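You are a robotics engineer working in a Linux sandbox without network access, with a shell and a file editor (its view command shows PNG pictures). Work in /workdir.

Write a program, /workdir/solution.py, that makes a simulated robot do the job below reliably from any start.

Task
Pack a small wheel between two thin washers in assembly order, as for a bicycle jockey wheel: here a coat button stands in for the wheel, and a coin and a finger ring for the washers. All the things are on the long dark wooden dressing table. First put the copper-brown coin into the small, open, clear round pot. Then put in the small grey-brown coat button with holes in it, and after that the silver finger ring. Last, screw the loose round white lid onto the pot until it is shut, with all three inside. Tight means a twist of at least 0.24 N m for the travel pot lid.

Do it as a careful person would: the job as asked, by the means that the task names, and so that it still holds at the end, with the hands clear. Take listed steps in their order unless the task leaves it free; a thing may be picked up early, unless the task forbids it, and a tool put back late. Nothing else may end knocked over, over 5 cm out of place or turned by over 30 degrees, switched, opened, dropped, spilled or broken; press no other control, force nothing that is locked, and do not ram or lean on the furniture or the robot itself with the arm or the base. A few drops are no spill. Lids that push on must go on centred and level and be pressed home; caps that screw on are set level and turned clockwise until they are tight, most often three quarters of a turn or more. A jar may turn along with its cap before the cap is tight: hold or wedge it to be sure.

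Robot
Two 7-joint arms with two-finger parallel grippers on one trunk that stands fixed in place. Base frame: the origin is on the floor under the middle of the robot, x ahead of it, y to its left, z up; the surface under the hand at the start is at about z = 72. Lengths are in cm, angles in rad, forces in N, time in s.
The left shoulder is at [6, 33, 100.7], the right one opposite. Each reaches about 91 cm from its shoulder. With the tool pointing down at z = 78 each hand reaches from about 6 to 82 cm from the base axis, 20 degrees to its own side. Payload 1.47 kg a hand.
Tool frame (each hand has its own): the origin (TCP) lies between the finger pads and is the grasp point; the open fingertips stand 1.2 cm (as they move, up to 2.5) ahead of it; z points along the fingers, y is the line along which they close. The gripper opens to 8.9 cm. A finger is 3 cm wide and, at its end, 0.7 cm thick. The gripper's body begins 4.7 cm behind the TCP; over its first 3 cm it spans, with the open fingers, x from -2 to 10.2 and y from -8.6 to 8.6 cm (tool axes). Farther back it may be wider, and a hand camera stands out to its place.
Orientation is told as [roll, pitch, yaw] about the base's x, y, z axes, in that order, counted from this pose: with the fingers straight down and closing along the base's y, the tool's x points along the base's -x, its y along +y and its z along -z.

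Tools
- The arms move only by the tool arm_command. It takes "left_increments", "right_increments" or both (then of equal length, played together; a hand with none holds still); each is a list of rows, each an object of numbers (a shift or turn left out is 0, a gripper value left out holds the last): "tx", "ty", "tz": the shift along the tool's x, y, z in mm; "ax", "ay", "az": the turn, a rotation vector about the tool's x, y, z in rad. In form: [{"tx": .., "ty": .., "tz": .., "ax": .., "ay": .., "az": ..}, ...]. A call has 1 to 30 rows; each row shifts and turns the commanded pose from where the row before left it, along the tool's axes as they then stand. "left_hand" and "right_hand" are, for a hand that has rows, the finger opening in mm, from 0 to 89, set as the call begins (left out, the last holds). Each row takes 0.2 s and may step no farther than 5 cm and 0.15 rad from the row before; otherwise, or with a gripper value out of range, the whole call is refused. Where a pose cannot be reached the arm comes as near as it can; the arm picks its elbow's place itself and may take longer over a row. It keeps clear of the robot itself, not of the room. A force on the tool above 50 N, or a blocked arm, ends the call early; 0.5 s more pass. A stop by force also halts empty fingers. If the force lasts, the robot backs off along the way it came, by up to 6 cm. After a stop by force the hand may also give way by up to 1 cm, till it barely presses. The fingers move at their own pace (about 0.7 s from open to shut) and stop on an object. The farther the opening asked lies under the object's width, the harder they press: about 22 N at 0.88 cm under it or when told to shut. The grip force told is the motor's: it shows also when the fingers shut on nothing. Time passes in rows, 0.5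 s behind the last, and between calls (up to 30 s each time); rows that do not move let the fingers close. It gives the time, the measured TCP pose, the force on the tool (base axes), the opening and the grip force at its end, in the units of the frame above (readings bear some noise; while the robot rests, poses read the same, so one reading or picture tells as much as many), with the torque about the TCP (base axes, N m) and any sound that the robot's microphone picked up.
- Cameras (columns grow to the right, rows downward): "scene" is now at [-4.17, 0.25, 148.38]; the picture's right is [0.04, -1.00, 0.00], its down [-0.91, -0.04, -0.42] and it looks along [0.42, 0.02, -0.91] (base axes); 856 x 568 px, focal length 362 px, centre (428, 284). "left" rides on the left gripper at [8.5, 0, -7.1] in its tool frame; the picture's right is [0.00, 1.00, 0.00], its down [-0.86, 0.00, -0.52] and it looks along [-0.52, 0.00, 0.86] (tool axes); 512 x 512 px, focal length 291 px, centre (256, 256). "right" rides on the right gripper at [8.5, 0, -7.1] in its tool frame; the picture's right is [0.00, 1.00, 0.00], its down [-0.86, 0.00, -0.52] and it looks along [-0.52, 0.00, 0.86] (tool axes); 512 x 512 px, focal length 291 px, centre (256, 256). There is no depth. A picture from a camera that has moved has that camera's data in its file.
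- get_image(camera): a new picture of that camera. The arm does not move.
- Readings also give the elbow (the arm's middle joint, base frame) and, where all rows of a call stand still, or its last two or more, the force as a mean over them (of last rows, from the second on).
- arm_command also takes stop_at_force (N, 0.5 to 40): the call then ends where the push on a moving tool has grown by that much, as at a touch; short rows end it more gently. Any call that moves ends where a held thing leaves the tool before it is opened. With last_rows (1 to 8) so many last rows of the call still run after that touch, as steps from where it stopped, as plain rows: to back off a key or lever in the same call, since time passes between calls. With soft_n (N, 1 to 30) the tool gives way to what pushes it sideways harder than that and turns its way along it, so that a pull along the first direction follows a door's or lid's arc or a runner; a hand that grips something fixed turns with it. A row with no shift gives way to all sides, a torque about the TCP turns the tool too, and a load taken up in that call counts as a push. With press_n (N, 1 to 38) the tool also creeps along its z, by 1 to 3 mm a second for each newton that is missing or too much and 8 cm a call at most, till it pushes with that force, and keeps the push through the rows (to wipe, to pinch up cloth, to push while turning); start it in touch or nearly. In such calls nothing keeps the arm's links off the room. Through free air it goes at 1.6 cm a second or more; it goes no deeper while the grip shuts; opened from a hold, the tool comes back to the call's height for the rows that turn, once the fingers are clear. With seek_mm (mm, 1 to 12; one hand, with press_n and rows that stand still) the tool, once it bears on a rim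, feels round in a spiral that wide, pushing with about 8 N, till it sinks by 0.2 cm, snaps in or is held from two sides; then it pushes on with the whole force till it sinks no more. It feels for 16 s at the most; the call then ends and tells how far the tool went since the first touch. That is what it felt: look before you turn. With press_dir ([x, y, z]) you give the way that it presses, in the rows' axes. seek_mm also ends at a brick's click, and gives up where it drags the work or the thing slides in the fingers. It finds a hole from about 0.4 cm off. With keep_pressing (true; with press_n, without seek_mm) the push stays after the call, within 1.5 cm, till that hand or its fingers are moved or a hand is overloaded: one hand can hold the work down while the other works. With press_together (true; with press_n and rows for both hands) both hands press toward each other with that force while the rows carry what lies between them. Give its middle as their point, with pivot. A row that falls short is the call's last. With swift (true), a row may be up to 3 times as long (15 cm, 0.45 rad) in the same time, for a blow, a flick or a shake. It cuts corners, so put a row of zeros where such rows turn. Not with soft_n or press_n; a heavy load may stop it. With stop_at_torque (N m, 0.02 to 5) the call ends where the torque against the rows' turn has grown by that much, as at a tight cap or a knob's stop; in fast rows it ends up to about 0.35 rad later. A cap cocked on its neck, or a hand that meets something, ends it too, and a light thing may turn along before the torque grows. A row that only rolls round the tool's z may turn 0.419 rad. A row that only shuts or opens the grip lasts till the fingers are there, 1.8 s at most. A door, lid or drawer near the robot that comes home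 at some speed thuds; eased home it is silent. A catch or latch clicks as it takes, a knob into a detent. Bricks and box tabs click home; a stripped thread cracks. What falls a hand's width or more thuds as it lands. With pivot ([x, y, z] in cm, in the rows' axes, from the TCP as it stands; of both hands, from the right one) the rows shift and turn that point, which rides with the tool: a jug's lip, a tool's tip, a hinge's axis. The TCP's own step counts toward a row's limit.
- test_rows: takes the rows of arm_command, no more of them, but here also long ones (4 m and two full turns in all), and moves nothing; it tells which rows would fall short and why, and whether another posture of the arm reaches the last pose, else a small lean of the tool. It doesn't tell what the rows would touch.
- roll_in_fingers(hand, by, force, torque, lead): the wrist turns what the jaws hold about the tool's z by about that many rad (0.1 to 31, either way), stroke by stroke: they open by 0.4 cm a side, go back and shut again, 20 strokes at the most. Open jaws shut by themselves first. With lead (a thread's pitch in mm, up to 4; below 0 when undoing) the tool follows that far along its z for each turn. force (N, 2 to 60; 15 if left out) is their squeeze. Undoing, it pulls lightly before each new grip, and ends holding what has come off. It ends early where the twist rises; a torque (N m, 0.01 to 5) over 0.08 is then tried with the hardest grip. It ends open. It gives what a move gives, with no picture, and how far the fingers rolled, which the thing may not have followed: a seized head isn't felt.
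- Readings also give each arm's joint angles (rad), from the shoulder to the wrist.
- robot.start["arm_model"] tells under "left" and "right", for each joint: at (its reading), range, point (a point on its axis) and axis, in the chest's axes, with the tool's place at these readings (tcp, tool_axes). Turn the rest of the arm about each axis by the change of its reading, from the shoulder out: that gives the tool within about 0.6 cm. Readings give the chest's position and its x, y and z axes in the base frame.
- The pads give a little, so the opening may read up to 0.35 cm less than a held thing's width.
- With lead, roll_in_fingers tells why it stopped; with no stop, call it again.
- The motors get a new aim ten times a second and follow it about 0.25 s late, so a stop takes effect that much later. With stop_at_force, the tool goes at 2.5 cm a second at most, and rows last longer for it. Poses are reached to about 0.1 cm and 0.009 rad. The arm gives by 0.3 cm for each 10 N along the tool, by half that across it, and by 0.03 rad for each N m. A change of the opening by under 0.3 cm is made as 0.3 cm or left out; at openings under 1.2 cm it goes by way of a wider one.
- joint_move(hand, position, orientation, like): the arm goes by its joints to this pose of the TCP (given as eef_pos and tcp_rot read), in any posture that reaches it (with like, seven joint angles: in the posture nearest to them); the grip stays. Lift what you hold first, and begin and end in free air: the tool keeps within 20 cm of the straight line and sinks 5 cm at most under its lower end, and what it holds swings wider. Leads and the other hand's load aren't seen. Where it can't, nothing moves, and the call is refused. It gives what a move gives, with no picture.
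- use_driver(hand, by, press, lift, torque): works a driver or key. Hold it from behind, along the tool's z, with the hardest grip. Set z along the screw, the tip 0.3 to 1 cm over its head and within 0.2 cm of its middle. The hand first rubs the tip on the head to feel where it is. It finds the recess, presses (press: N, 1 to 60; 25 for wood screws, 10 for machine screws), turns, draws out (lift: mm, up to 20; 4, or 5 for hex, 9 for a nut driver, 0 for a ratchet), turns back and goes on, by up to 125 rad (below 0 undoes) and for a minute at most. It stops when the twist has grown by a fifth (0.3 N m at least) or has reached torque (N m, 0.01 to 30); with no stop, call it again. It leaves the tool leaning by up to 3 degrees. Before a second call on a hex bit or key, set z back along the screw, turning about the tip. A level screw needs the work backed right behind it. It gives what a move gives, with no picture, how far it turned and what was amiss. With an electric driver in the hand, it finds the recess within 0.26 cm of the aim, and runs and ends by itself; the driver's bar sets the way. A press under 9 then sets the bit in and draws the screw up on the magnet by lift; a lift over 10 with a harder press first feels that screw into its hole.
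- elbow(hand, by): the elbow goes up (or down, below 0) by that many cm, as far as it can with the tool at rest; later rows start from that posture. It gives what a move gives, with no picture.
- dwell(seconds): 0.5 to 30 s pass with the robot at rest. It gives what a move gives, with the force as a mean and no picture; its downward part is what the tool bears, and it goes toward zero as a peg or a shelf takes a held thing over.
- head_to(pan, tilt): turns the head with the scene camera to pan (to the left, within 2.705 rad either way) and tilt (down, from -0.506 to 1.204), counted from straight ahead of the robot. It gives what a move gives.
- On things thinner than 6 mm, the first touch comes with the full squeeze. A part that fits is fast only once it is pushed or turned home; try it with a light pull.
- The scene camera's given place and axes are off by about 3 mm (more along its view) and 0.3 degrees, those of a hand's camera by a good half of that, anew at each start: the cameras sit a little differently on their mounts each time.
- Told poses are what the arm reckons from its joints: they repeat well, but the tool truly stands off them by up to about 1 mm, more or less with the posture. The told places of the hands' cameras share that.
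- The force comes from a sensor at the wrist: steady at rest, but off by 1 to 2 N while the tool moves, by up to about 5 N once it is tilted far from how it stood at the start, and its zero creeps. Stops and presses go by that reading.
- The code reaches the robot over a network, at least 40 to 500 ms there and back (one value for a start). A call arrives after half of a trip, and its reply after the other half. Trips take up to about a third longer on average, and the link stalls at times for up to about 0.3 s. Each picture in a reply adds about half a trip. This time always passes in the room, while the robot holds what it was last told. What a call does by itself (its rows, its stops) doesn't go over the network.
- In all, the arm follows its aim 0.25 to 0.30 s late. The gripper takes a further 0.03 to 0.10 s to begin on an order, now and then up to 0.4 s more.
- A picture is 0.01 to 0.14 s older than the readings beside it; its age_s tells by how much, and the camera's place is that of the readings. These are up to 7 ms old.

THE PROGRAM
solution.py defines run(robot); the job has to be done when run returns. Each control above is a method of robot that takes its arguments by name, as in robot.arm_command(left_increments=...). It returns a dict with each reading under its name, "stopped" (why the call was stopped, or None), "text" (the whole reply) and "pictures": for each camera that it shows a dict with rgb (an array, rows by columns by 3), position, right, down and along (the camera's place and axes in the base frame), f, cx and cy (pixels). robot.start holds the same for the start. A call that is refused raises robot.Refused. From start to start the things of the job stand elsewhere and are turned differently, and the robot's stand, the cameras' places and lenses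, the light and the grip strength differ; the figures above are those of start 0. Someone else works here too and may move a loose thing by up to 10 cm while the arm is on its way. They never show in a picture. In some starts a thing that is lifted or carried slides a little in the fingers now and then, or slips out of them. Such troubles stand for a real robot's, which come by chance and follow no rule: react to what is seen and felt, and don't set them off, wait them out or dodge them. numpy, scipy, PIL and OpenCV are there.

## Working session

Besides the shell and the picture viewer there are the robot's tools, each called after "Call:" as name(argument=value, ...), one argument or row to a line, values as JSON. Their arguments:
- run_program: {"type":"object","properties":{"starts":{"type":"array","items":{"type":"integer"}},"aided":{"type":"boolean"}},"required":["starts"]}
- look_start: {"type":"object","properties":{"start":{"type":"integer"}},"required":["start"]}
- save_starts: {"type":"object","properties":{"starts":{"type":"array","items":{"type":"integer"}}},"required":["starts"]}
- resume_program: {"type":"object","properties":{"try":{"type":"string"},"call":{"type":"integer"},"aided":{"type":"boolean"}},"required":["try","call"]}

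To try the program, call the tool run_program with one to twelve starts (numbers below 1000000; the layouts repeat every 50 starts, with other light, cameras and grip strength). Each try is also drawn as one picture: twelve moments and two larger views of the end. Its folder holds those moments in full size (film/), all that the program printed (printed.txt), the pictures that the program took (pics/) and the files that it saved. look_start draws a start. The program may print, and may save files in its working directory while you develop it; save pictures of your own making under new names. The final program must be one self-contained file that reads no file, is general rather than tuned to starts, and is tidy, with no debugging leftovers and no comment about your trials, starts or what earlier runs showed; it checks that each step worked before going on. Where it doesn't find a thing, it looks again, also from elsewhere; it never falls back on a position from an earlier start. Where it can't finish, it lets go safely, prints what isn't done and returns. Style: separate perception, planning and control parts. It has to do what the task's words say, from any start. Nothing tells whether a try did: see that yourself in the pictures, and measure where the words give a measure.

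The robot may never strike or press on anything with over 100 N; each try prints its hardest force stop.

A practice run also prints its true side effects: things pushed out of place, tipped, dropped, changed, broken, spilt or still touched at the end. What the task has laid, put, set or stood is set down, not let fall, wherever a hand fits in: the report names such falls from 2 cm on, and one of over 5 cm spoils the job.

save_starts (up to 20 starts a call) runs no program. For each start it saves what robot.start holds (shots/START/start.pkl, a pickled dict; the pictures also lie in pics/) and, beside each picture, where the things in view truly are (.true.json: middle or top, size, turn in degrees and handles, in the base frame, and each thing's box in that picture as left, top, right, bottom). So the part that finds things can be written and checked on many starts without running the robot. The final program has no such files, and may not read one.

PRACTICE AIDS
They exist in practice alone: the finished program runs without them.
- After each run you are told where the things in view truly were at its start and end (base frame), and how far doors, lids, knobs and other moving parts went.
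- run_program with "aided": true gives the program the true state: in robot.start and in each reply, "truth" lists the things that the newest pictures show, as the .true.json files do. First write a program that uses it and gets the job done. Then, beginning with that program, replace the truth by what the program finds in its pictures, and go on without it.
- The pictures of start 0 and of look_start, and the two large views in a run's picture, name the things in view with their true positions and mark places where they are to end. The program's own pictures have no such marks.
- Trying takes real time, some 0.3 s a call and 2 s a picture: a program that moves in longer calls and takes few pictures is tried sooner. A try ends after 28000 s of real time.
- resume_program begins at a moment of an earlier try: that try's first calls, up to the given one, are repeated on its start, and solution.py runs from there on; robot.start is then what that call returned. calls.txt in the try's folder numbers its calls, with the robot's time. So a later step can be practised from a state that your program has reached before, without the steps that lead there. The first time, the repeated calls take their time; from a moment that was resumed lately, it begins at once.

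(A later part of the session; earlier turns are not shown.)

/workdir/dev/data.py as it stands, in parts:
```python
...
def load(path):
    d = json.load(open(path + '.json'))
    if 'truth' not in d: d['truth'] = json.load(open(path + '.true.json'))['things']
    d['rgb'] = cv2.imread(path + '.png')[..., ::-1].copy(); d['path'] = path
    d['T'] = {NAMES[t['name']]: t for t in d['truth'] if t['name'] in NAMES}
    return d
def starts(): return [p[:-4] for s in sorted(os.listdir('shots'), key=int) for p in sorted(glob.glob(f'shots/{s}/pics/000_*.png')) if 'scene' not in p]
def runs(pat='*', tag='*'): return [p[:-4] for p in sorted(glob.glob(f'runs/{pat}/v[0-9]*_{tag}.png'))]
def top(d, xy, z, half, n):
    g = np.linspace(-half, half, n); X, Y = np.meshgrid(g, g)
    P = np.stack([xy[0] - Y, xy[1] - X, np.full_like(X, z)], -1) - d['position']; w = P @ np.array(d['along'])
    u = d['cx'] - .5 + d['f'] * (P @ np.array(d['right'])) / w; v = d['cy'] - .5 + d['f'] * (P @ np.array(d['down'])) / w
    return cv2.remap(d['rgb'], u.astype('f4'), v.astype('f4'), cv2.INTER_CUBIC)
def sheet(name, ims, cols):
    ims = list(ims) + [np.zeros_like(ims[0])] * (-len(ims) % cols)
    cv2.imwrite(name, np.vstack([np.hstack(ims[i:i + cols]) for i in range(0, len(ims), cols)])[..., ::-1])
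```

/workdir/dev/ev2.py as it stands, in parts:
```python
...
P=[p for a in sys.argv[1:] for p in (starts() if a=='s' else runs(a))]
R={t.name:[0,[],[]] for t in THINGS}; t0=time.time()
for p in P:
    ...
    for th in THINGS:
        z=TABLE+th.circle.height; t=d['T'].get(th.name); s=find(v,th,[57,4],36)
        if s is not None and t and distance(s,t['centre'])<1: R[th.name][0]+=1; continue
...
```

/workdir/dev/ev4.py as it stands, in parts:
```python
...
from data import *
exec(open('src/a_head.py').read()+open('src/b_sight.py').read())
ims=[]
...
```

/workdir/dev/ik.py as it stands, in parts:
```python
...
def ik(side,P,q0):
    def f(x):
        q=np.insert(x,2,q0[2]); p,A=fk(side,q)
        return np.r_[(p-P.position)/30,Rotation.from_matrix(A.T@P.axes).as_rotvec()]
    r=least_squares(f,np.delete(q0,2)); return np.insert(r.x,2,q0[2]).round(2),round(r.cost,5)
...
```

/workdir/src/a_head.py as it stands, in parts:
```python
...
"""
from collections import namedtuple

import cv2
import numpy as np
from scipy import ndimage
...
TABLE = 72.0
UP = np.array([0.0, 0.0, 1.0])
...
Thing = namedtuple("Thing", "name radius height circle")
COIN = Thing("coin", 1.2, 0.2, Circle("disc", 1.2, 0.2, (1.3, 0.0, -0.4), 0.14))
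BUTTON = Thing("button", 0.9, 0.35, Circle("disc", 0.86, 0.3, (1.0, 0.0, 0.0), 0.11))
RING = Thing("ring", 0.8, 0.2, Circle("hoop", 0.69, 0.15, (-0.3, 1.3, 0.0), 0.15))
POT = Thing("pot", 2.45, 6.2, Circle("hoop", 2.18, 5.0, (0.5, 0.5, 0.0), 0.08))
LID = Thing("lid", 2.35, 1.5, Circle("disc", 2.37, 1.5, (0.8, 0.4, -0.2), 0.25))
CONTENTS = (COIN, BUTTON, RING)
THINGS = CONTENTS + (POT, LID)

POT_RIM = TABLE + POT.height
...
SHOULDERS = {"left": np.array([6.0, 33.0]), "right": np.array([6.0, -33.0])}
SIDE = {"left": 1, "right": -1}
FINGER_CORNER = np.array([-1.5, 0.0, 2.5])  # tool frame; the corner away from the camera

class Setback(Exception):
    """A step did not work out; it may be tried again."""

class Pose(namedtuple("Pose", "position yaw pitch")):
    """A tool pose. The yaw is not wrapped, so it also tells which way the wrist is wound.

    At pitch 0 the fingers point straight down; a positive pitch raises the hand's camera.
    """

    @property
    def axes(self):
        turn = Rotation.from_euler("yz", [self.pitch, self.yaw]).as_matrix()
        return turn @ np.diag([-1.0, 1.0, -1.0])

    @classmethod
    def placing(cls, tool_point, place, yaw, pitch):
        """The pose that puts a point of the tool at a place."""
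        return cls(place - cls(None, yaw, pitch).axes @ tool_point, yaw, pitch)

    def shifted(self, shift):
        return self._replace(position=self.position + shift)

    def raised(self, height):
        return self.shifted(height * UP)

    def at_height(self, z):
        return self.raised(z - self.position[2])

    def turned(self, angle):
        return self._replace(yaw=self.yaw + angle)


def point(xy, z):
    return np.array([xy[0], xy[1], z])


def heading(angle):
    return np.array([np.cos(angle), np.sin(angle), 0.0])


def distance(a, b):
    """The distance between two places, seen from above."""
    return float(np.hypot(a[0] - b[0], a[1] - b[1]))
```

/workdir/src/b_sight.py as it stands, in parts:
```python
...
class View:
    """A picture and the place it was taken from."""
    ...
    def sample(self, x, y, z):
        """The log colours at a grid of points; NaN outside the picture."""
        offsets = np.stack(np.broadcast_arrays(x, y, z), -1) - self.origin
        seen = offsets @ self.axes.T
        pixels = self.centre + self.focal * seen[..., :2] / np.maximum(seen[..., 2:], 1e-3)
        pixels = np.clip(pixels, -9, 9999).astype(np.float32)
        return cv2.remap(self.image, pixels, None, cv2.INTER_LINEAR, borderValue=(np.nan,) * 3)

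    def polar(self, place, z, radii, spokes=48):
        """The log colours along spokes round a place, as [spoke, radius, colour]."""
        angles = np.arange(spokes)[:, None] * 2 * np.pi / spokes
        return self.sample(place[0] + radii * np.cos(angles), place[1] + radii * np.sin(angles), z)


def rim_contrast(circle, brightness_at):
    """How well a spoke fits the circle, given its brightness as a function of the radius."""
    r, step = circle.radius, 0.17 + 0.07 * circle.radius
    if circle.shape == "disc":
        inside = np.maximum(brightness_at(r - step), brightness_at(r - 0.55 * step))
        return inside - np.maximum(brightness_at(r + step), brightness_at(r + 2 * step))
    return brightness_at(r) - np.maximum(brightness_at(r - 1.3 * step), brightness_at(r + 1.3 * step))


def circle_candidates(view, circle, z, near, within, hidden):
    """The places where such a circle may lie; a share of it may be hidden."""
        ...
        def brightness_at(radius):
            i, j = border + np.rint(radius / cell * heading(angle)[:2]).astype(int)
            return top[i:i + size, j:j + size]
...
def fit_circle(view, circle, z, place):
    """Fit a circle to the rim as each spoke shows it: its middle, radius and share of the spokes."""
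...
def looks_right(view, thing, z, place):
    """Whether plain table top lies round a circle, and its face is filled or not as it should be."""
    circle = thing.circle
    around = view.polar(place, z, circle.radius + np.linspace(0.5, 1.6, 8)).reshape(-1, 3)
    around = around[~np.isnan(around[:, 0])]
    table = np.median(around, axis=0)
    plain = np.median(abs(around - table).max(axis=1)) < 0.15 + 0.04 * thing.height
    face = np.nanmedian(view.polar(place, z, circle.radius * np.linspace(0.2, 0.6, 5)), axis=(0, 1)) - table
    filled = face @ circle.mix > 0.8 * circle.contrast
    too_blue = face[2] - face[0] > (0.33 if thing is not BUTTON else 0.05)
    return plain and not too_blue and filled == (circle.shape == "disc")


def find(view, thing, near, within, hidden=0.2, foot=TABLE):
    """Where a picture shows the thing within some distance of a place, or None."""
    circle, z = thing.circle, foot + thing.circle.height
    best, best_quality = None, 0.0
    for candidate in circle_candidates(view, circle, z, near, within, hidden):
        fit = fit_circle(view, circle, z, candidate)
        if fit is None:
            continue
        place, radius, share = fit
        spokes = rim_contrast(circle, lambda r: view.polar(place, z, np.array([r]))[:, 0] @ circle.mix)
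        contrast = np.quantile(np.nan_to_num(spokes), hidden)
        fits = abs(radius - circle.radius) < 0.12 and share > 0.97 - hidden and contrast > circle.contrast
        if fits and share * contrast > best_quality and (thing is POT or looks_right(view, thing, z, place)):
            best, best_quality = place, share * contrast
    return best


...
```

```bash
cd /workdir && cat > dev/ik2.py <<'EOF'
import sys; sys.path.insert(0,'dev')
from ik import *
side='right'
for r in (34,38,44,52,62,72,78,82,86):
    o=[]
    for sw in (0,.4,.8,1.2,1.6):
        t=''
        for z in (72,78.5,89):
            phi=.5; xy=SHOULDERS[side]+r*heading(phi)[:2]
            P=Pose.placing(FINGER_CORNER,point(xy,z),phi-np.pi+sw,.8)
            q,c=ik(side,P,np.array([phi,.5,0,2,sw,-.6 if sw<.3 else .5,0.]))
            w=np.linalg.norm(P.position-24.7*P.axes[:,2]-point(SHOULDERS[side],100.7))
            t+=f"{w:.0f}:{q[3]:.1f}{'!' if c>1e-4 else ' '}"
        o.append(t)
    print(r,' | '.join(o))
for r in (60,64,66,68,70):
    xy=SHOULDERS[side]+r*heading(.6)[:2]
    print(r,[ik(side,Pose(point(xy,z),-4.4,0.),np.array([.6,.5,0,2,0,1,1.9]))[0][3] for z in (75,80,88,92)])
EOF
python3 dev/ik2.py
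```

```text
34 18:3.0 16:3.2 18:3.3  | 20:3.0 19:3.1 20:3.1  | 26:2.8 25:2.9 26:2.9  | 33:2.6 32:2.7 33:2.6  | 40:2.4 39:2.5 40:2.4 
38 21:2.9 20:3.1 21:3.1  | 24:2.9 22:2.9 24:2.9  | 30:2.7 28:2.7 30:2.8  | 37:2.5 36:2.6 37:2.5  | 44:2.3 43:2.3 44:2.3 
44 27:2.8 26:2.9 27:2.9  | 29:2.7 28:2.6 29:2.7  | 35:2.5 34:2.5 35:2.6  | 42:2.3 41:2.4 42:2.4  | 49:2.1 48:2.1 49:2.1 
52 35:2.5 34:2.6 35:2.6  | 37:2.4 36:2.3 37:2.4  | 42:2.2 41:2.3 42:2.3  | 49:2.0 49:2.1 49:2.1  | 56:1.8 56:1.8 56:1.8 
62 44:2.2 44:2.3 44:2.3  | 46:1.9 46:2.0 46:2.1  | 52:1.9 51:1.9 52:1.9  | 59:1.6 58:1.7 59:1.7  | 66:1.3 65:1.3 66:1.2 
72 54:1.8 54:1.8 54:1.9  | 56:1.5 56:1.6 56:1.7  | 61:1.4 61:1.5 61:1.5  | 68:1.1 68:1.1 68:1.1  | 75:0.4!75:0.4!75:0.4!
78 60:1.5 60:1.5 60:1.6  | 62:1.3 61:1.4 62:1.4  | 67:1.1 67:1.1 67:1.1  | 74:0.4!73:0.4!74:0.4! | 81:0.4!81:0.4!81:0.4!
82 64:1.2 64:1.3 64:1.3  | 66:1.0 65:1.1 66:1.2  | 71:0.6 70:0.7 71:0.7  | 78:0.4!77:0.4!78:0.4! | 85:0.4!85:0.4!85:0.4!
86 68:0.8 68:0.9 68:1.0  | 70:0.4 69:0.7 70:0.8  | 75:0.4!74:0.4!75:0.4! | 82:0.4!81:0.4!82:0.4! | 89:0.4!89:0.4!89:0.4!
60 [np.float64(1.67), np.float64(1.66), np.float64(1.59), np.float64(1.54)]
64 [np.float64(1.44), np.float64(1.43), np.float64(1.36), np.float64(1.29)]
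66 [np.float64(1.3), np.float64(1.3), np.float64(1.21), np.float64(1.14)]
68 [np.float64(1.15), np.float64(1.14), np.float64(1.04), np.float64(0.95)]
70 [np.float64(0.96), np.float64(0.94), np.float64(0.81), np.float64(0.64)]
```

```bash
cd /workdir
python3 - <<'EOF'
import re
s=open('src/b_sight.py').read()
s=s[:s.index('def find(')]
s+='''def find(view, thing, near, within, hidden=0.2, outside=None):
    """Where a picture shows the thing within some distance of a place, or None.

    A share of its rim may be hidden. With outside, the pot's place, what lies in the pot is ignored.
    """
    circle, z = thing.circle, TABLE + thing.circle.height
    best, best_quality = None, 0.0
    for candidate in circle_candidates(view, circle, z, near, within, hidden):
        if outside is not None and distance(candidate, outside) < POT.radius:
            continue
        fit = fit_circle(view, circle, z, candidate)
        if fit is None:
            continue
        place, radius, share = fit
        spokes = rim_contrast(circle, lambda r: view.polar(place, z, np.array([r]))[:, 0] @ circle.mix)
        contrast = np.quantile(np.nan_to_num(spokes), hidden)
        fits = abs(radius - circle.radius) < 0.12 and share > 0.97 - hidden and contrast > circle.contrast
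        if fits and share * contrast > best_quality and (thing is POT or looks_right(view, thing, z, place)):
            best, best_quality = place, share * contrast
    return best


def camera_correction(view, position, axes, gap):
    """The shift of a hand's camera, in tool axes, that shows its fingertips where they are, or None."""
    steps = np.arange(-60, 41) * 0.02
    errors = []
    for side in (-1, 1):
        outward, ahead = np.array([0.0, side, 0.0]), np.array([0.0, 0.0, 1.0])
        corner = np.array([1.5, side * (gap / 2 + 0.77), fingertips(gap) - 0.14])
        face = position + (corner + steps[:, None, None] * outward + steps[None, :, None] * ahead) @ axes.T
        red = np.exp(np.nan_to_num(view.sample(*np.moveaxis(face, -1, 0))[..., 0]))
        red = np.minimum(red, 1.2 * np.quantile(red, 0.6))
        flank = cv2.blur(ndimage.gaussian_filter(red, 2.5, order=(1, 0)), (30, 1), anchor=(29, 0))
        end = cv2.blur(ndimage.gaussian_filter(red, 2.5, order=(0, 1)), (1, 16), anchor=(0, 15))
        response = (np.maximum(flank, 0) ** 2 * np.maximum(end, 0))[20:, 20:]
        i, j = 20 + np.array(np.unravel_index(response.argmax(), response.shape))
        errors.append(steps[i] * outward + steps[j] * ahead)
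    agree = np.all(abs(errors[1] - errors[0]) < (1.0, 0.4, 0.15))
    return -np.mean(errors, axis=0) if agree else None


def pot_floor(view, place):
    """The floor of the pot and its surroundings, seen from above."""
    steps = np.arange(-30, 31) * 0.1
    return view.sample(place[0] + steps[:, None], place[1] + steps[None, :], TABLE + 0.6)


def changed_area(before, after):
    """How many square cm of the pot's floor look different in two of its pictures."""
    change = np.nan_to_num(after - before)
    change = cv2.GaussianBlur(change - np.median(change, axis=(0, 1)), (0, 0), 1.0)
    floor = np.hypot(*np.mgrid[-30:31, -30:31]) * 0.1 < 1.9
    return np.sum(floor & (abs(change).max(axis=2) > 0.12)) * 0.1 ** 2
'''
open('src/b_sight.py','w').write(s)
s=open('src/a_head.py').read()
s=s.replace('''CONTENTS = (COIN, BUTTON, RING)
''','''CAPPED_POT = Thing("pot with the lid on it", 2.45, 7.7, LID.circle._replace(height=6.9))
CONTENTS = (COIN, BUTTON, RING)
''')
s=s.replace('''def point(xy, z):''','''def fingertips(gap):
    """How far the fingertips stand ahead of the TCP at an opening."""
    return np.interp(gap, (0.0, 2.4, 4.7, 6.0, 8.9), (2.43, 2.52, 2.33, 2.08, 1.21))


def point(xy, z):''')
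open('src/a_head.py','w').write(s)
EOF
cat > dev/ev5.py <<'EOF'
import sys; sys.path.insert(0,'dev')
from data import *
exec(open('src/a_head.py').read()+open('src/b_sight.py').read())
import warnings; warnings.simplefilter('ignore')
np.set_printoptions(precision=2,suppress=True,linewidth=200)
TH={t.name:t for t in THINGS}; E={}; miss=[]
for r in sorted(sum((glob.glob('runs/'+a) for a in sys.argv[1:]),[])):
    for side in ('left','right'):
        D=[d for d in map(load,runs(r[5:])) if d['side']==side and 'hold' not in d['path'] and d['path'][-2:]!='_l']
        C=[camera_correction(View(d),np.array(d['tcp']),np.array(d['axes']),d['gap']) for d in D if 3<d['gap']<7.1 and abs(d['gap']-4.7)>.1]
        n=len(C); C=[c for c in C if c is not None]
        if not C: continue
        c0=np.median(C,0); print(r[5:],side,len(C),n,c0,np.ptp(C,axis=0))
        for d in D:
            A=np.array(d['axes']); v=View(d,A@c0); fw=np.cross(A[:,1],UP)[:2]
            for k,t in d['T'].items():
                th=TH[k]; c=np.array(t['centre']); z=TABLE+th.circle.height
                if t['foot_top_z'][0]>72.1 or np.isnan(v.polar(c,z,np.array([th.radius*1.3]))).any() or distance(c,v.origin)>.55*(v.origin[2]-z) or 'over_' in d['path']: continue
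                s=find(v,th,c[:2]+.7,2,.35)
                if s is None: miss.append(top(d,c,z,4,100)); E.setdefault(k+' miss',[]).append([0,0])
                else: E.setdefault(k,[]).append([(s-c[:2])@fw,(s-c[:2])@A[:2,1]])
for k,e in sorted(E.items()): print(k,len(e),np.mean(e,0),np.std(e,0),np.abs(e).max(0))
sheet('/tmp/m.png',miss,12)
EOF
python3 dev/ev5.py '015*' '018*' '019*'
```

```text
015_start21 left 9 9 [0.  0.2 0.3] [0.   0.28 0.2 ]
015_start21 right 2 2 [ 0.   -0.11  0.04] [0.   0.13 0.22]
015_start9 left 3 3 [ 0.   -0.19  0.32] [0.   0.09 0.09]
015_start9 right 8 8 [ 0.    0.15 -0.02] [0.   0.15 0.28]
018_start50 left 1 1 [ 0.    0.06 -0.24] [0. 0. 0.]
018_start50 right 2 2 [ 0.   -0.04  0.33] [0.   0.02 0.01]
018_start51 left 1 1 [ 0.   -0.06  0.43] [0. 0. 0.]
018_start51 right 2 2 [ 0.    0.15 -0.23] [0.   0.01 0.06]
018_start57 left 1 1 [ 0.   -0.12 -0.06] [0. 0. 0.]
018_start57 right 2 2 [ 0.   -0.06  0.1 ] [0.   0.02 0.06]
018_start58 left 1 1 [ 0.   -0.12 -0.38] [0. 0. 0.]
018_start58 right 2 2 [ 0.   -0.06 -0.04] [0.   0.01 0.07]
018_start60 left 1 1 [ 0.    0.09 -0.1 ] [0. 0. 0.]
018_start60 right 2 2 [ 0.    0.22 -0.31] [0.   0.02 0.04]
018_start67 left 1 1 [ 0.   -0.08  0.22] [0. 0. 0.]
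018_start67 right 1 2 [ 0.    0.17 -0.07] [0. 0. 0.]
018_start75 left 1 1 [ 0.   -0.11 -0.32] [0. 0. 0.]
018_start75 right 2 2 [ 0.    0.04 -0.04] [0.   0.   0.16]
018_start79 left 1 1 [ 0.    0.05 -0.17] [0. 0. 0.]
018_start79 right 2 2 [ 0.   -0.04  0.12] [0.   0.03 0.05]
019_start24 right 4 5 [ 0.   -0.11 -0.36] [0.   0.06 0.12]
019_start9 right 5 5 [0.   0.21 0.03] [0.   0.07 0.14]
button 58 [-0.03 -0.03] [0.07 0.08] [0.31 0.26]
button miss 15 [0. 0.] [0. 0.] [0 0]
coin 54 [-0.06 -0.01] [0.1  0.08] [0.37 0.24]
lid 60 [-0.02 -0.01] [0.07 0.08] [0.2 0.2]
lid miss 1 [0. 0.] [0. 0.] [0 0]
pot 35 [-0.06 -0.  ] [0.09 0.07] [0.24 0.17]
pot miss 11 [0. 0.] [0. 0.] [0 0]
ring 41 [-0.03 -0.03] [0.08 0.08] [0.27 0.29]
ring miss 2 [0. 0.] [0. 0.] [0 0]
```

View /tmp/m.png

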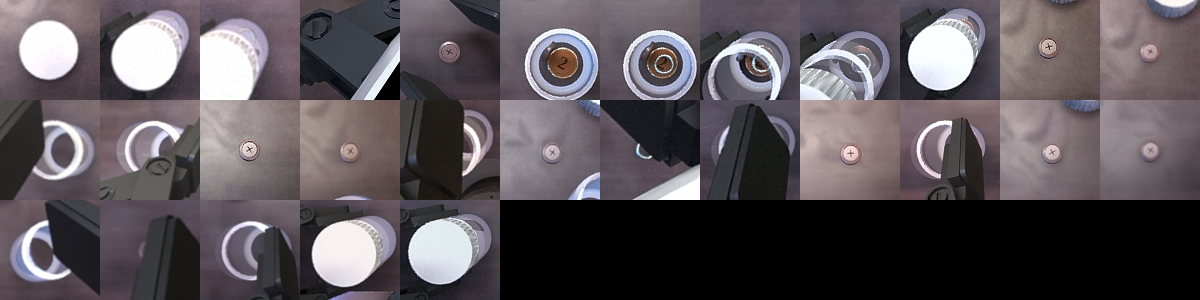

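```bash
cd /workdir && cat > dev/ev6.py <<'EOF'
import sys; sys.path.insert(0,'dev')
from data import *
exec(open('src/a_head.py').read()+open('src/b_sight.py').read())
import warnings; warnings.simplefilter('ignore')
np.set_printoptions(precision=2,suppress=True,linewidth=200)
TH={t.name:t for t in THINGS}
def why(v,th,c,hidden=.35):
    circle=th.circle; z=TABLE+circle.height; o=[]
    cs=circle_candidates(v,circle,z,c[:2]+.7,2,hidden)
    for cand in [x for x in cs if distance(x,c)<.8][:2] or [c[:2]]:
        fit=fit_circle(v,circle,z,cand)
        if fit is None: o.append('nofit'); continue
        place,radius,share=fit
        sp=rim_contrast(circle, lambda r: v.polar(place, z, np.array([r]))[:, 0] @ circle.mix)
        o.append(f"n{len(cs)} e{(place-c[:2]).round(2)} r{radius:.2f} sh{share:.2f} c{np.quantile(np.nan_to_num(sp),hidden):.2f} lr{looks_right(v,th,z,place)}")
    return o
if __name__=='__main__':
  ims=[]
  for p in runs('015*'):
    d=load(p); v=View(d)
    if 'hold' in p or p[-2:]=='_l' or 'over_' in p: continue
    for k,t in d['T'].items():
        th=TH[k]; c=np.array(t['centre']); z=TABLE+th.circle.height
        if t['foot_top_z'][0]>72.1 or np.isnan(v.polar(c,z,np.array([th.radius*1.3]))).any() or distance(c,v.origin)>.55*(v.origin[2]-z): continue
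        s=find(v,th,c[:2]+.7,2,.35)
        if s is None or 'in_' in p and k=='pot': print(p[5:],k,s is not None,round(v.origin[2]-z),why(v,th,c))
        if 'in_' in p and k=='pot': ims.append(top(d,c,z,3.2,260))
  sheet('/tmp/m.png',ims,6)
EOF
python3 dev/ev6.py
```

```text
015_start21/v05_in_coin pot True 18 ['n1 e[-0.11  0.23] r2.20 sh1.00 c0.17 lrFalse']
015_start21/v09_in_button pot True 18 ['n1 e[-0.09  0.23] r2.20 sh1.00 c0.18 lrTrue']
015_start21/v13_in_ring pot True 18 ['n1 e[-0.11  0.24] r2.20 sh1.00 c0.18 lrFalse']
015_start21/v17_cal0_lid lid False 22 ['n1 e[0.01 0.1 ] r2.37 sh1.00 c0.62 lrFalse']
015_start21/v25_done pot False 18 ['n0 e[-0.04 -0.06] r2.41 sh0.44 c-0.01 lrFalse']
015_start21/v25_done button False 23 ['n1 e[0.35 0.14] r0.84 sh0.48 c-0.00 lrFalse']
015_start9/v05_in_coin pot True 18 ['n1 e[-0.31  0.15] r2.22 sh1.00 c0.18 lrTrue']
015_start9/v06_high_button ring False 24 ['n0 e[-0.16 -0.01] r0.73 sh0.52 c-0.01 lrTrue']
015_start9/v07_low_button button False 16 ['n2 e[-0.16  0.04] r0.85 sh1.00 c0.48 lrFalse']
015_start9/v09_in_button pot True 18 ['n1 e[-0.17  0.01] r2.21 sh1.00 c0.09 lrTrue']
015_start9/v09_in_button button False 23 ['n2 e[0.38 0.38] r0.91 sh0.23 c-0.15 lrFalse']
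015_start9/v13_in_ring pot True 18 ['n1 e[-0.14  0.04] r2.20 sh1.00 c0.22 lrTrue']
015_start9/v13_in_ring button False 23 ['n3 e[ 0.05 -0.22] r0.92 sh0.29 c-0.26 lrFalse']
015_start9/v22_potV button False 23 ['n4 e[0.5  0.22] r0.75 sh0.40 c0.11 lrFalse']
015_start9/v23_lidover button False 16 ['n4 e[-0.44 -0.84] r0.81 sh0.46 c0.11 lrFalse']
015_start9/v25_done pot False 18 ['n0 e[0.1  0.15] r2.35 sh0.40 c-0.04 lrFalse']
```

View /tmp/m.png

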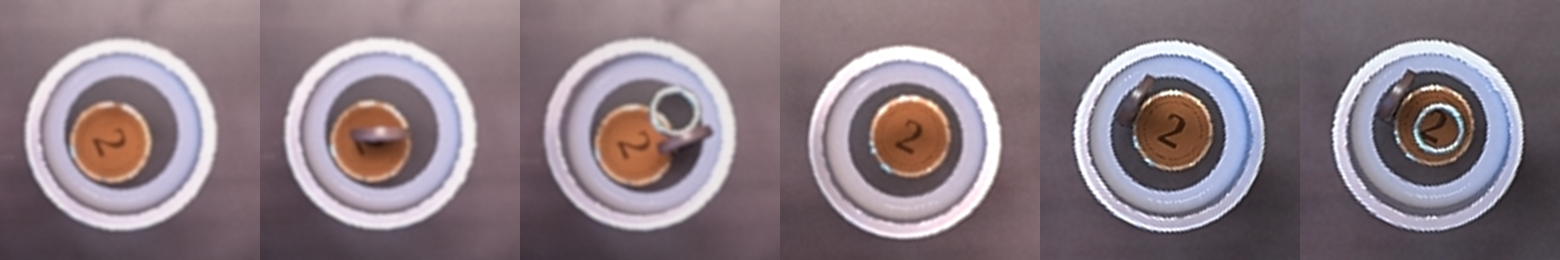

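```bash
cd /workdir && python3 - <<'EOF'
s=open('src/b_sight.py').read()
old='''    return brightness_at(r) - np.maximum(brightness_at(r - 1.3 * step), brightness_at(r + 1.3 * step))
'''
new='''    inside = np.minimum(brightness_at(r - 1.3 * step), brightness_at(r / 2))
    return brightness_at(r) - np.maximum(inside, brightness_at(r + 1.3 * step))
'''
assert old in s
open('src/b_sight.py','w').write(s.replace(old,new))
EOF
cat > dev/ev7.py <<'EOF'
import sys; sys.path.insert(0,'dev')
from data import *
exec(open('src/a_head.py').read()+open('src/b_sight.py').read())
import warnings; warnings.simplefilter('ignore')
np.set_printoptions(precision=2,suppress=True,linewidth=200)
TH={t.name:t for t in THINGS}; R={}
for p in [p for a in sys.argv[1:] for p in (starts() if a=='s' else runs(a))]:
    d=load(p); v=View(d)
    if 'hold' in p or p[-2:]=='_l' or 'over_' in p: continue
    for k,t in d['T'].items():
        th=TH[k]; c=np.array(t['centre']); z=TABLE+th.circle.height; circle=th.circle
        if t['foot_top_z'][0]>72.1 or np.isnan(v.polar(c,z,np.array([th.radius*1.3]))).any() or distance(c,v.origin)>.35*(v.origin[2]-z): continue
        fit=fit_circle(v,circle,z,c[:2])
        if fit is None or fit[2]<.8: continue
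        place=fit[0]
        sp=rim_contrast(circle, lambda r: v.polar(place, z, np.array([r]))[:, 0] @ circle.mix)
        around = v.polar(place, z, circle.radius + np.linspace(0.5, 1.6, 8)).reshape(-1, 3); around = around[~np.isnan(around[:, 0])]
        table = np.median(around, axis=0); plain=np.median(abs(around - table).max(axis=1))
        face = np.nanmedian(v.polar(place, z, circle.radius * np.linspace(0.2, 0.6, 5)), axis=(0, 1)) - table
        R.setdefault(k,[]).append([fit[1],np.quantile(np.nan_to_num(sp),.2),plain,face@circle.mix,face[2]-face[0],face[1]-face[0]])
for k,r in R.items():
    print(k,len(r),'radius contrast plain face blue green'); print(np.quantile(r,[0,.03,.5,.97,1],axis=0))
EOF
python3 dev/ev7.py '015*' '018*' '019*' s
```

```text
button 38 radius contrast plain face blue green
[[ 0.66  0.11  0.03  0.14 -0.14 -0.1 ]
 [ 0.73  0.16  0.04  0.27 -0.12 -0.07]
 [ 0.85  0.31  0.05  0.34 -0.08 -0.06]
 [ 0.87  0.42  0.14  0.47 -0.05 -0.02]
 [ 0.87  0.45  0.19  0.49 -0.04 -0.02]]
ring 33 radius contrast plain face blue green
[[ 0.68  0.41  0.03 -0.24 -0.02 -0.01]
 [ 0.68  0.49  0.03 -0.14 -0.01 -0.  ]
 [ 0.69  0.77  0.05 -0.07  0.02  0.01]
 [ 0.7   0.84  0.12 -0.01  0.05  0.04]
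 [ 0.7   0.88  0.15 -0.    0.05  0.04]]
coin 42 radius contrast plain face blue green
[[ 1.22  0.18  0.04  0.26 -0.76 -0.32]
 [ 1.22  0.33  0.04  0.44 -0.75 -0.32]
 [ 1.24  0.51  0.07  0.54 -0.72 -0.3 ]
 [ 1.26  0.58  0.15  0.64 -0.22  0.04]
 [ 1.26  0.6   0.15  0.77  0.07  0.14]]
pot 16 radius contrast plain face blue green
[[ 2.14  0.32  0.08 -0.34 -0.51 -0.25]
 [ 2.15  0.32  0.09 -0.3  -0.48 -0.24]
 [ 2.2   0.51  0.14 -0.06  0.01  0.  ]
 [ 2.21  0.71  0.22  0.16  0.08  0.08]
 [ 2.22  0.72  0.23  0.18  0.1   0.09]]
lid 20 radius contrast plain face blue green
[[ 2.33  0.26  0.13  0.38 -0.05  0.06]
 [ 2.34  0.27  0.13  0.42 -0.02  0.07]
 [ 2.37  0.54  0.16  0.68  0.09  0.12]
 [ 2.39  0.8   0.22  0.91  0.18  0.18]
 [ 2.4   0.9   0.24  0.97  0.19  0.19]]
```

```bash
cd /workdir && sed -i 's/< 0.15 + 0.04 \* thing.height/< 0.16 + 0.07 * circle.radius/' src/b_sight.py && sed -i 's/(0.5, 0.5, 0.0), 0.08))/(0.5, 0.5, 0.0), 0.14))/' src/a_head.py && python3 - <<'EOF'
s=open('/workdir/dev/ev2.py').read()
s=s.replace("s=find(v,th,[57,4],36)","s=find(v,th,[57,4],36,outside=d['T']['pot']['centre'] if 'pot' in d['T'] and th is not POT else None)")
s=s.replace("R={t.name","THINGS=THINGS+(CAPPED_POT,)\nR={t.name")
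open('/workdir/dev/ev2.py','w').write(s.replace("and th is not POT","and th not in (POT,CAPPED_POT)"))
EOF
python3 dev/ev2.py '015*' '018*' '019*' s
```

```text
0.4403086256097864
coin 132 false 0 missed 23 []
button 137 false 1 missed 57 [('/21/pics/000_right', [86.5, 27.1])]
ring 131 false 0 missed 10 []
pot 131 false 1 missed 37 [('018_start75/v14_lidV', [47.2, 12.5])]
lid 181 false 2 missed 7 [('/29/pics/000_left', [65.0, -7.7]), ('/29/pics/000_right', [65.5, -7.8])]
pot with the lid on it 0 false 2 missed 0 [('015_start9/v25_done', [53.3, 4.4]), ('019_start9/v08_done', [53.6, 4.4])]
```

View /tmp/m.png

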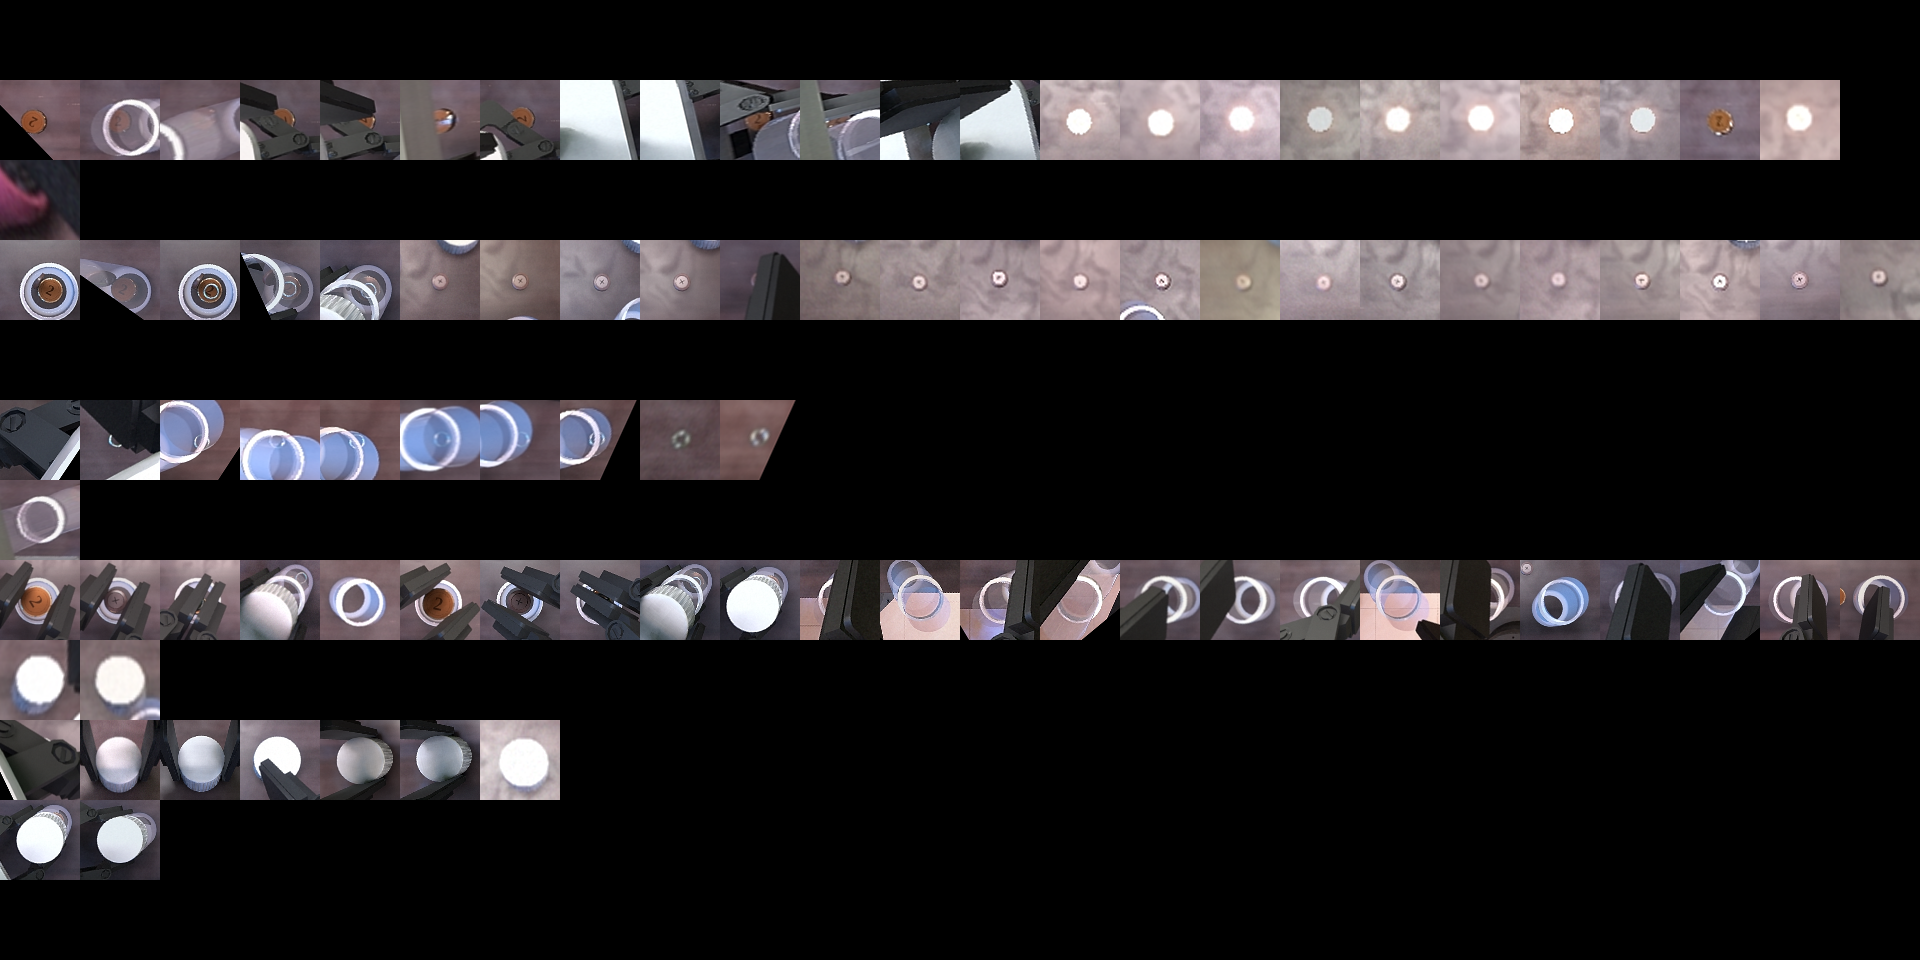

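```bash
cd /workdir
cat > src/c_plan.py <<'EOF'


# ======================================================================================
# Planning
# ======================================================================================

TRAVEL_HEIGHT = 92.0  # of the TCP; over everything on the table
STRAIGHT_DOWN = 0.55  # the pitch at which a hand's camera looks straight down
PINCH_PITCH = 0.8  # so that a corner of each finger gets down beside a flat thing
HOLD_PITCH = -0.8  # the holding hand leans away from the pot's neck, camera down
RING_WALL = 0.985  # a grip this far beside the ring's middle has one finger in its hole
LID_GRIP = 2.83  # from the lid's lower edge up to the TCP
MARGIN = 0.3

VIEWPOINTS = (("right", 52, -13), ("left", 52, 15), ("right", 42, -3), ("left", 64, 22), ("right", 62, -5),
              ("left", 43, 22), ("right", 44, -22), ("left", 60, 5), ("right", 57, -27), ("left", 54, 35))


def bearing(side, place):
    dx, dy = place[:2] - SHOULDERS[side]
    return np.arctan2(dy, dx)


def outward_yaw(side, place):
    """The yaw at which a pitched tool points away from its shoulder."""
    return bearing(side, place) + SIDE[side] * np.pi


def posture(side, pose):
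    """Joint angles near those of a relaxed arm at this pose, with room to move all round."""
    shoulder = -SIDE[side] * bearing(side, pose.position)
    if pose.pitch < 0:
        return [shoulder, 0.55, 0.0, 2.1, 1.6, 0.6, 0.7]
    swing = SIDE[side] * (pose.yaw - outward_yaw(side, pose.position))
    return [shoulder, 0.5, 0.0, 2.2, 0.0, 1 - 2 * pose.pitch, swing]


def stretch(side, pose):
    """The distance from the shoulder to the wrist."""
    wrist = pose.position - 24.7 * pose.axes[:, 2]
    return np.linalg.norm(wrist - point(SHOULDERS[side], SHOULDER_HEIGHT))


def in_reach(side, *poses):
    return all(22 < stretch(side, pose) < 68 for pose in poses)


def between(start, end, step, turn):
    """The poses after start, up to end, in even steps of at most that length and turn."""
    count = max(np.linalg.norm(end.position - start.position) / step,
                np.hypot(end.yaw - start.yaw, end.pitch - start.pitch) / turn)
    count = max(1, int(np.ceil(count - 1e-6)))
    return [Pose(*(a + (b - a) * k / count for a, b in zip(start, end))) for k in range(1, count + 1)]


@cache
def hand_points(gap):
    """Points all over the hand at an opening, in the tool frame."""
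    inner = gap / 2
    boxes = (((-1.5, inner, 0.6), (1.5, inner + 0.7, 2.5)),  # fingertip
             ((-1.5, inner, -2.0), (1.5, inner + 1.25, 0.6)),  # finger
             ((-2.0, inner, -4.7), (2.0, inner + 2.8, -2.0)),  # linkage
             ((-2.0, 0.0, -8.0), (2.0, inner + 4.2, -4.7)),  # palm
             ((-4.5, 0.0, -14.0), (4.5, 5.5, -8.0)),  # body
             ((4.0, 0.0, -11.0), (10.2, 2.8, -7.2)))  # camera
    points = []
    for low, high in boxes:
        spans = [np.linspace(a, b, 2 + int((b - a) / 1.6)) for a, b in zip(low, high)]
        points.append(np.stack(np.meshgrid(*spans), -1).reshape(-1, 3))
    return np.vstack([np.vstack(points) * (1, side, 1) for side in (-1, 1)])


def clearance(poses, gap, obstacles):
    """The least distance from the hand, at these poses, to things that stand at given places."""
    points = np.vstack([pose.position + hand_points(gap) @ pose.axes.T for pose in poses])
    least = np.inf
    for thing, place in obstacles.items():
        beside = np.hypot(*(points[:, :2] - place).T) - thing.radius
        above = points[:, 2] - TABLE - thing.height
        least = min(least, np.maximum(beside, above).min())
    return least


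def viewing_pose(side, place):
    return Pose(point(place, TRAVEL_HEIGHT), outward_yaw(side, np.asarray(place)), STRAIGHT_DOWN)


def parking_pose(side):
    return viewing_pose(side, (46.0, SIDE[side] * 40.0))


def corner_over(place, z, yaw):
    """The pose that has the fingers' lower corners, and so the camera, over a place."""
    return Pose.placing(FINGER_CORNER, point(place, z), yaw, PINCH_PITCH)


def overhead_yaw(side, place):
    """A yaw at which this hand can look down at a place, or None."""
    for swing in (0.0, 0.5, 1.0):
        yaw = outward_yaw(side, place) + SIDE[side] * swing
        if in_reach(side, corner_over(place, POT_RIM, yaw), corner_over(place, TRAVEL_HEIGHT - 3, yaw)):
            return yaw
    return None


def pinch_opening(thing):
    return 1.3 if thing is RING else 2 * thing.radius + 0.8


def pinch_pose(thing, place, yaw):
    """The coin and the button are pinched across, the ring by its wall."""
    pose = corner_over(place, TABLE, yaw)
    return pose.shifted(RING_WALL * pose.axes[:, 1]) if thing is RING else pose


def drop_pose(thing, pot, yaw):
    """The fingers do not fit into the pot, so they let go just over its mouth."""
    pose = corner_over(pot, POT_RIM + 0.3, yaw)
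    return pose.shifted(0.7 * pose.axes[:, 1]) if thing is RING else pose


def hold_pose(side, pot, direction):
    """The grip low on the pot by a hand that points in this direction."""
    upper_corner = point(pot, TABLE + 0.3 + 3 * np.sin(-HOLD_PITCH)) + 0.5 * heading(direction)
    return Pose.placing(np.array([-1.5, 0.0, 2.3]), upper_corner, direction + SIDE[side] * 2 * np.pi, HOLD_PITCH)


def lid_pose(side, place, lower_edge, direction):
    """The grip on the lid from above, with the camera toward this direction, away from the holding hand."""
    return Pose(point(place, lower_edge + LID_GRIP), direction + SIDE[side] * np.pi, 0.0)


def plan_pinch(thing, places, failed):
    """The hand and yaw with which to take a thing to the pot, and the room that they leave."""
    place, pot = places[thing], places[POT]
    obstacles = {other: at for other, at in places.items() if other is not thing}
    options = []
    for side in SIDE:
        if overhead_yaw(side, pot) is None:
            continue
        for swing in np.linspace(-1.6, 1.6, 17):
            grasp = pinch_pose(thing, place, outward_yaw(side, place) + swing)
            if not in_reach(side, grasp, grasp.at_height(TRAVEL_HEIGHT)):
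                continue
            room = clearance([grasp], pinch_opening(thing), obstacles)
            far = max(distance(place, SHOULDERS[side]), distance(pot, SHOULDERS[side]))
            repeats = sum(hand == side and abs(yaw - grasp.yaw) < 0.3 for hand, yaw in failed)
            cost = far / 10 + 2 * swing ** 2 + 3 * max(0, 1.5 - room) + 50 * max(0, MARGIN - room) + repeats
            options.append((cost, side, grasp.yaw, room))
    if not options:
        raise Setback(f"no hand reaches both the {thing.name} and the pot")
    return min(options)[1:]


def carrying_ways(side, thing, grasp, places):
    """Ways from a grasp to just short of the pot's mouth, the best first.

    They keep low until they are beside the pot, so that a thing which slips does not fall far.
    """
    pot = places[POT]
    obstacles = {other: at for other, at in places.items() if other is not thing}
    options = []
    for swing in np.linspace(-1.4, 1.4, 15):
        drop = drop_pose(thing, pot, outward_yaw(side, pot) + swing)
        arrival = drop.raised(0.5).shifted(5.7 * heading(drop.yaw))
        for lift in (0.8, 2.2, arrival.position[2] - grasp.position[2]):
            start = grasp.raised(lift)
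            foot = arrival.at_height(start.position[2])
            if in_reach(side, foot, arrival, drop) and \
                    clearance(between(start, foot, 1.5, 0.15), pinch_opening(thing), obstacles) > MARGIN:
                cost = distance(start.position, foot.position) + 3 * swing ** 2 + 2 * lift
                options.append((cost, [start, foot, arrival]))
                break
    return [way for _, way in sorted(options, key=lambda option: option[0])]


def free_spots(known):
    """Places between those where things were seen to lie: these are on the open table top."""
    return [a + (b - a) * share for a, b in combinations(known, 2) for share in np.linspace(0, 1, 13)]


def plan_hold(pot, goals, obstacles, suits):
    """The hand that is to hold the pot, the direction that it points in, and the nearest goal that suits."""
    for goal in sorted(goals, key=lambda goal: distance(goal, pot)):
        track = np.linspace(pot, goal, 12)
        if any(np.hypot(*(track - at).T).min() < min(POT.radius + other.radius + 0.6, distance(pot, at) - 0.1)
               for other, at in obstacles.items()):
            continue
        for swing, side in product((0.8, 1.1, 0.55), SIDE):
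            direction = bearing(side, (pot + goal) / 2) - SIDE[side] * swing
            start, end = hold_pose(side, pot, direction), hold_pose(side, goal, direction)
            if suits(side, direction, goal) and overhead_yaw(side, pot) is not None and in_reach(side, start, end) \
                    and clearance([start] + between(start, end, 2.0, 1.0), HOLD_OPENING, obstacles) > MARGIN:
                return side, direction, goal
    raise Setback("there is no place at which to hold the pot")


def suits_lid_work(lid, holder, direction, goal):
    """Whether the other hand gets at the lid, and at the pot held at the goal, from in front of the holder."""
    turner = OTHER[holder]
    grips = [lid_pose(turner, place, TABLE, direction) for place in (lid, goal)]
    return (lid - goal) @ heading(direction)[:2] > 6.5 and in_reach(turner, *grips)
EOF
python3 - <<'EOF'
s=open('/workdir/src/a_head.py').read()
s=s.replace('''from collections import namedtuple
''','''from collections import namedtuple
from functools import cache, partial
from itertools import combinations, product
''')
s=s.replace('''SIDE = {"left": 1, "right": -1}
''','''SHOULDER_HEIGHT = 100.7
SIDE = {"left": 1, "right": -1}
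OTHER = {"left": "right", "right": "left"}
''')
s=s.replace('''class Pose(''','''class Missing(Setback):
    """A thing was not seen from any viewpoint."""


class Pose(''')
open('/workdir/src/a_head.py','w').write(s)
s=open('/workdir/src/c_plan.py').read()
s=s.replace('''MARGIN = 0.3
''','''HOLD_OPENING = 7.0
MARGIN = 0.3  # the least room between a hand and what it passes
''')
open('/workdir/src/c_plan.py','w').write(s)
EOF
python3 --version
cat > src/d_arm.py <<'EOF'


# ======================================================================================
# Control: one arm
# ======================================================================================

class Arm:
    """An arm with its hand and camera. It keeps track of the commanded pose, from which rows count."""

    def __init__(self, robot, side, readings):
        self.robot, self.side, self.readings = robot, side, readings
        self.corrections = []
        self.parked = False
        self.aim = Pose(np.zeros(3), 0.0, 0.0)
        self.settle()

    def call(self, control, **arguments):
        try:
            reply = getattr(self.robot, control)(**arguments)
        except self.robot.Refused as refusal:
            raise Setback(f"the {self.side} arm refused: {refusal}") from None
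        self.readings.update(reply)
        return reply

    def read(self, name):
        return np.array(self.readings[f"{self.side}_{name}"], float)

    @property
    def position(self):
        return self.read("eef_pos")

    @property
    def axes(self):
        return Rotation.from_euler("xyz", self.read("tcp_rot")).as_matrix() @ DOWNWARD

    @property
    def gap(self):
        return float(self.read("finger_gap"))

    @property
    def holding(self):
        return self.gap > 0.12 and self.read("grasp_force") > 5

    def settle(self):
        """Take the measured pose for the commanded one, as the robot does after a stop."""
        axes = self.axes
        yaw = np.arctan2(-axes[0, 1], axes[1, 1])
        yaw += 2 * np.pi * np.round((self.aim.yaw - yaw) / (2 * np.pi))
        self.aim, self.aim_axes = Pose(self.position, yaw, np.arcsin(axes[2, 0])), axes

    def steps(self, way, step, turn):
        """The rows that lead along a way, each with the pose at its end."""
        last, axes, steps = self.aim, self.aim_axes, []
        for goal in way:
            for pose in between(last, goal, step, turn):
                shift = 10 * axes.T @ (pose.position - last.position)
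                rotation = Rotation.from_matrix(axes.T @ pose.axes).as_rotvec()
                steps.append((dict(zip(("tx", "ty", "tz", "ax", "ay", "az"), map(float, (*shift, *rotation)))), pose))
                last, axes = pose, pose.axes
        return steps

    def command(self, rows, **options):
        self.parked = False
        return self.call("arm_command", **{f"{self.side}_increments": rows}, **options)["stopped"]

    def can_follow(self, *way):
        rows = [row for row, _ in self.steps(way, 15.0, 0.5)]
        return "every row is in reach" in self.call("test_rows", **{f"{self.side}_increments": rows})["text"]

    def follow(self, *way, step=4.0, turn=0.14, **options):
        """Go along a way; returns why the arm was stopped, or None."""
        steps = self.steps(way, step, turn)
        while steps:
            batch, steps = steps[:30], steps[30:]
            stopped = self.command([row for row, _ in batch], **options)
            self.aim = batch[-1][1]
            self.aim_axes = self.aim.axes
            if not stopped and np.linalg.norm(self.position - self.aim.position) > 0.8:
                stopped = "it fell short"
            if stopped:
                self.settle()
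                return stopped
        return None

    def move(self, *way, **options):
        stopped = self.follow(*way, **options)
        if stopped:
            raise Setback(f"the {self.side} arm did not arrive ({stopped.split(';')[0]})")

    def touch(self, goal, force):
        """Creep toward a goal; returns whether the hand met something on the way."""
        return self.follow(goal, step=0.1, stop_at_force=force) is not None

    def grip(self, gap):
        if self.command([{}], **{f"{self.side}_hand": 10 * gap}):
            self.settle()

    def rise(self):
        if self.aim.position[2] < TRAVEL_HEIGHT - 3:
            self.move(self.aim.at_height(TRAVEL_HEIGHT - 2))

    def travel(self, pose):
        """Take the empty hand to high over a pose."""
        self.rise()
        pose = pose.at_height(TRAVEL_HEIGHT)
        self.parked = False
        reply = self.call("joint_move", hand=self.side, position=pose.position.tolist(),
                          orientation=Rotation.from_matrix(pose.axes @ DOWNWARD).as_euler("xyz").tolist(),
                          like=[float(angle) for angle in posture(self.side, pose)])
        self.aim, self.aim_axes = pose, pose.axes
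        if reply["stopped"] or np.linalg.norm(self.position - pose.position) > 0.8:
            self.settle()
            raise Setback(f"the {self.side} arm was stopped on its way")

    def park(self):
        if not self.parked:
            self.travel(parking_pose(self.side))
            self.parked = True

    def look(self):
        """A new view from the hand, corrected by where the pictures so far show the fingertips."""
        picture = self.call("get_image", camera=self.side)["pictures"][self.side]
        if not self.holding and 3.0 < self.gap < 6.5:
            correction = camera_correction(View(picture), self.position, self.axes, self.gap)
            if correction is not None:
                self.corrections.append(correction)
        return View(picture, self.axes @ np.median(self.corrections or [np.zeros(3)], axis=0))
EOF
python3 - <<'EOF'
s=open('/workdir/src/a_head.py').read()
s=s.replace('''        turn = Rotation.from_euler("yz", [self.pitch, self.yaw]).as_matrix()
        return turn @ np.diag([-1.0, 1.0, -1.0])
''','''        return Rotation.from_euler("yz", [self.pitch, self.yaw]).as_matrix() @ DOWNWARD
''')
s=s.replace('''FINGER_CORNER =''','''DOWNWARD = np.diag([-1.0, 1.0, -1.0])  # the tool's axes at orientation 0
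FINGER_CORNER =''')
open('/workdir/src/a_head.py','w').write(s)
EOF
```

```text
Python 3.13.15
```

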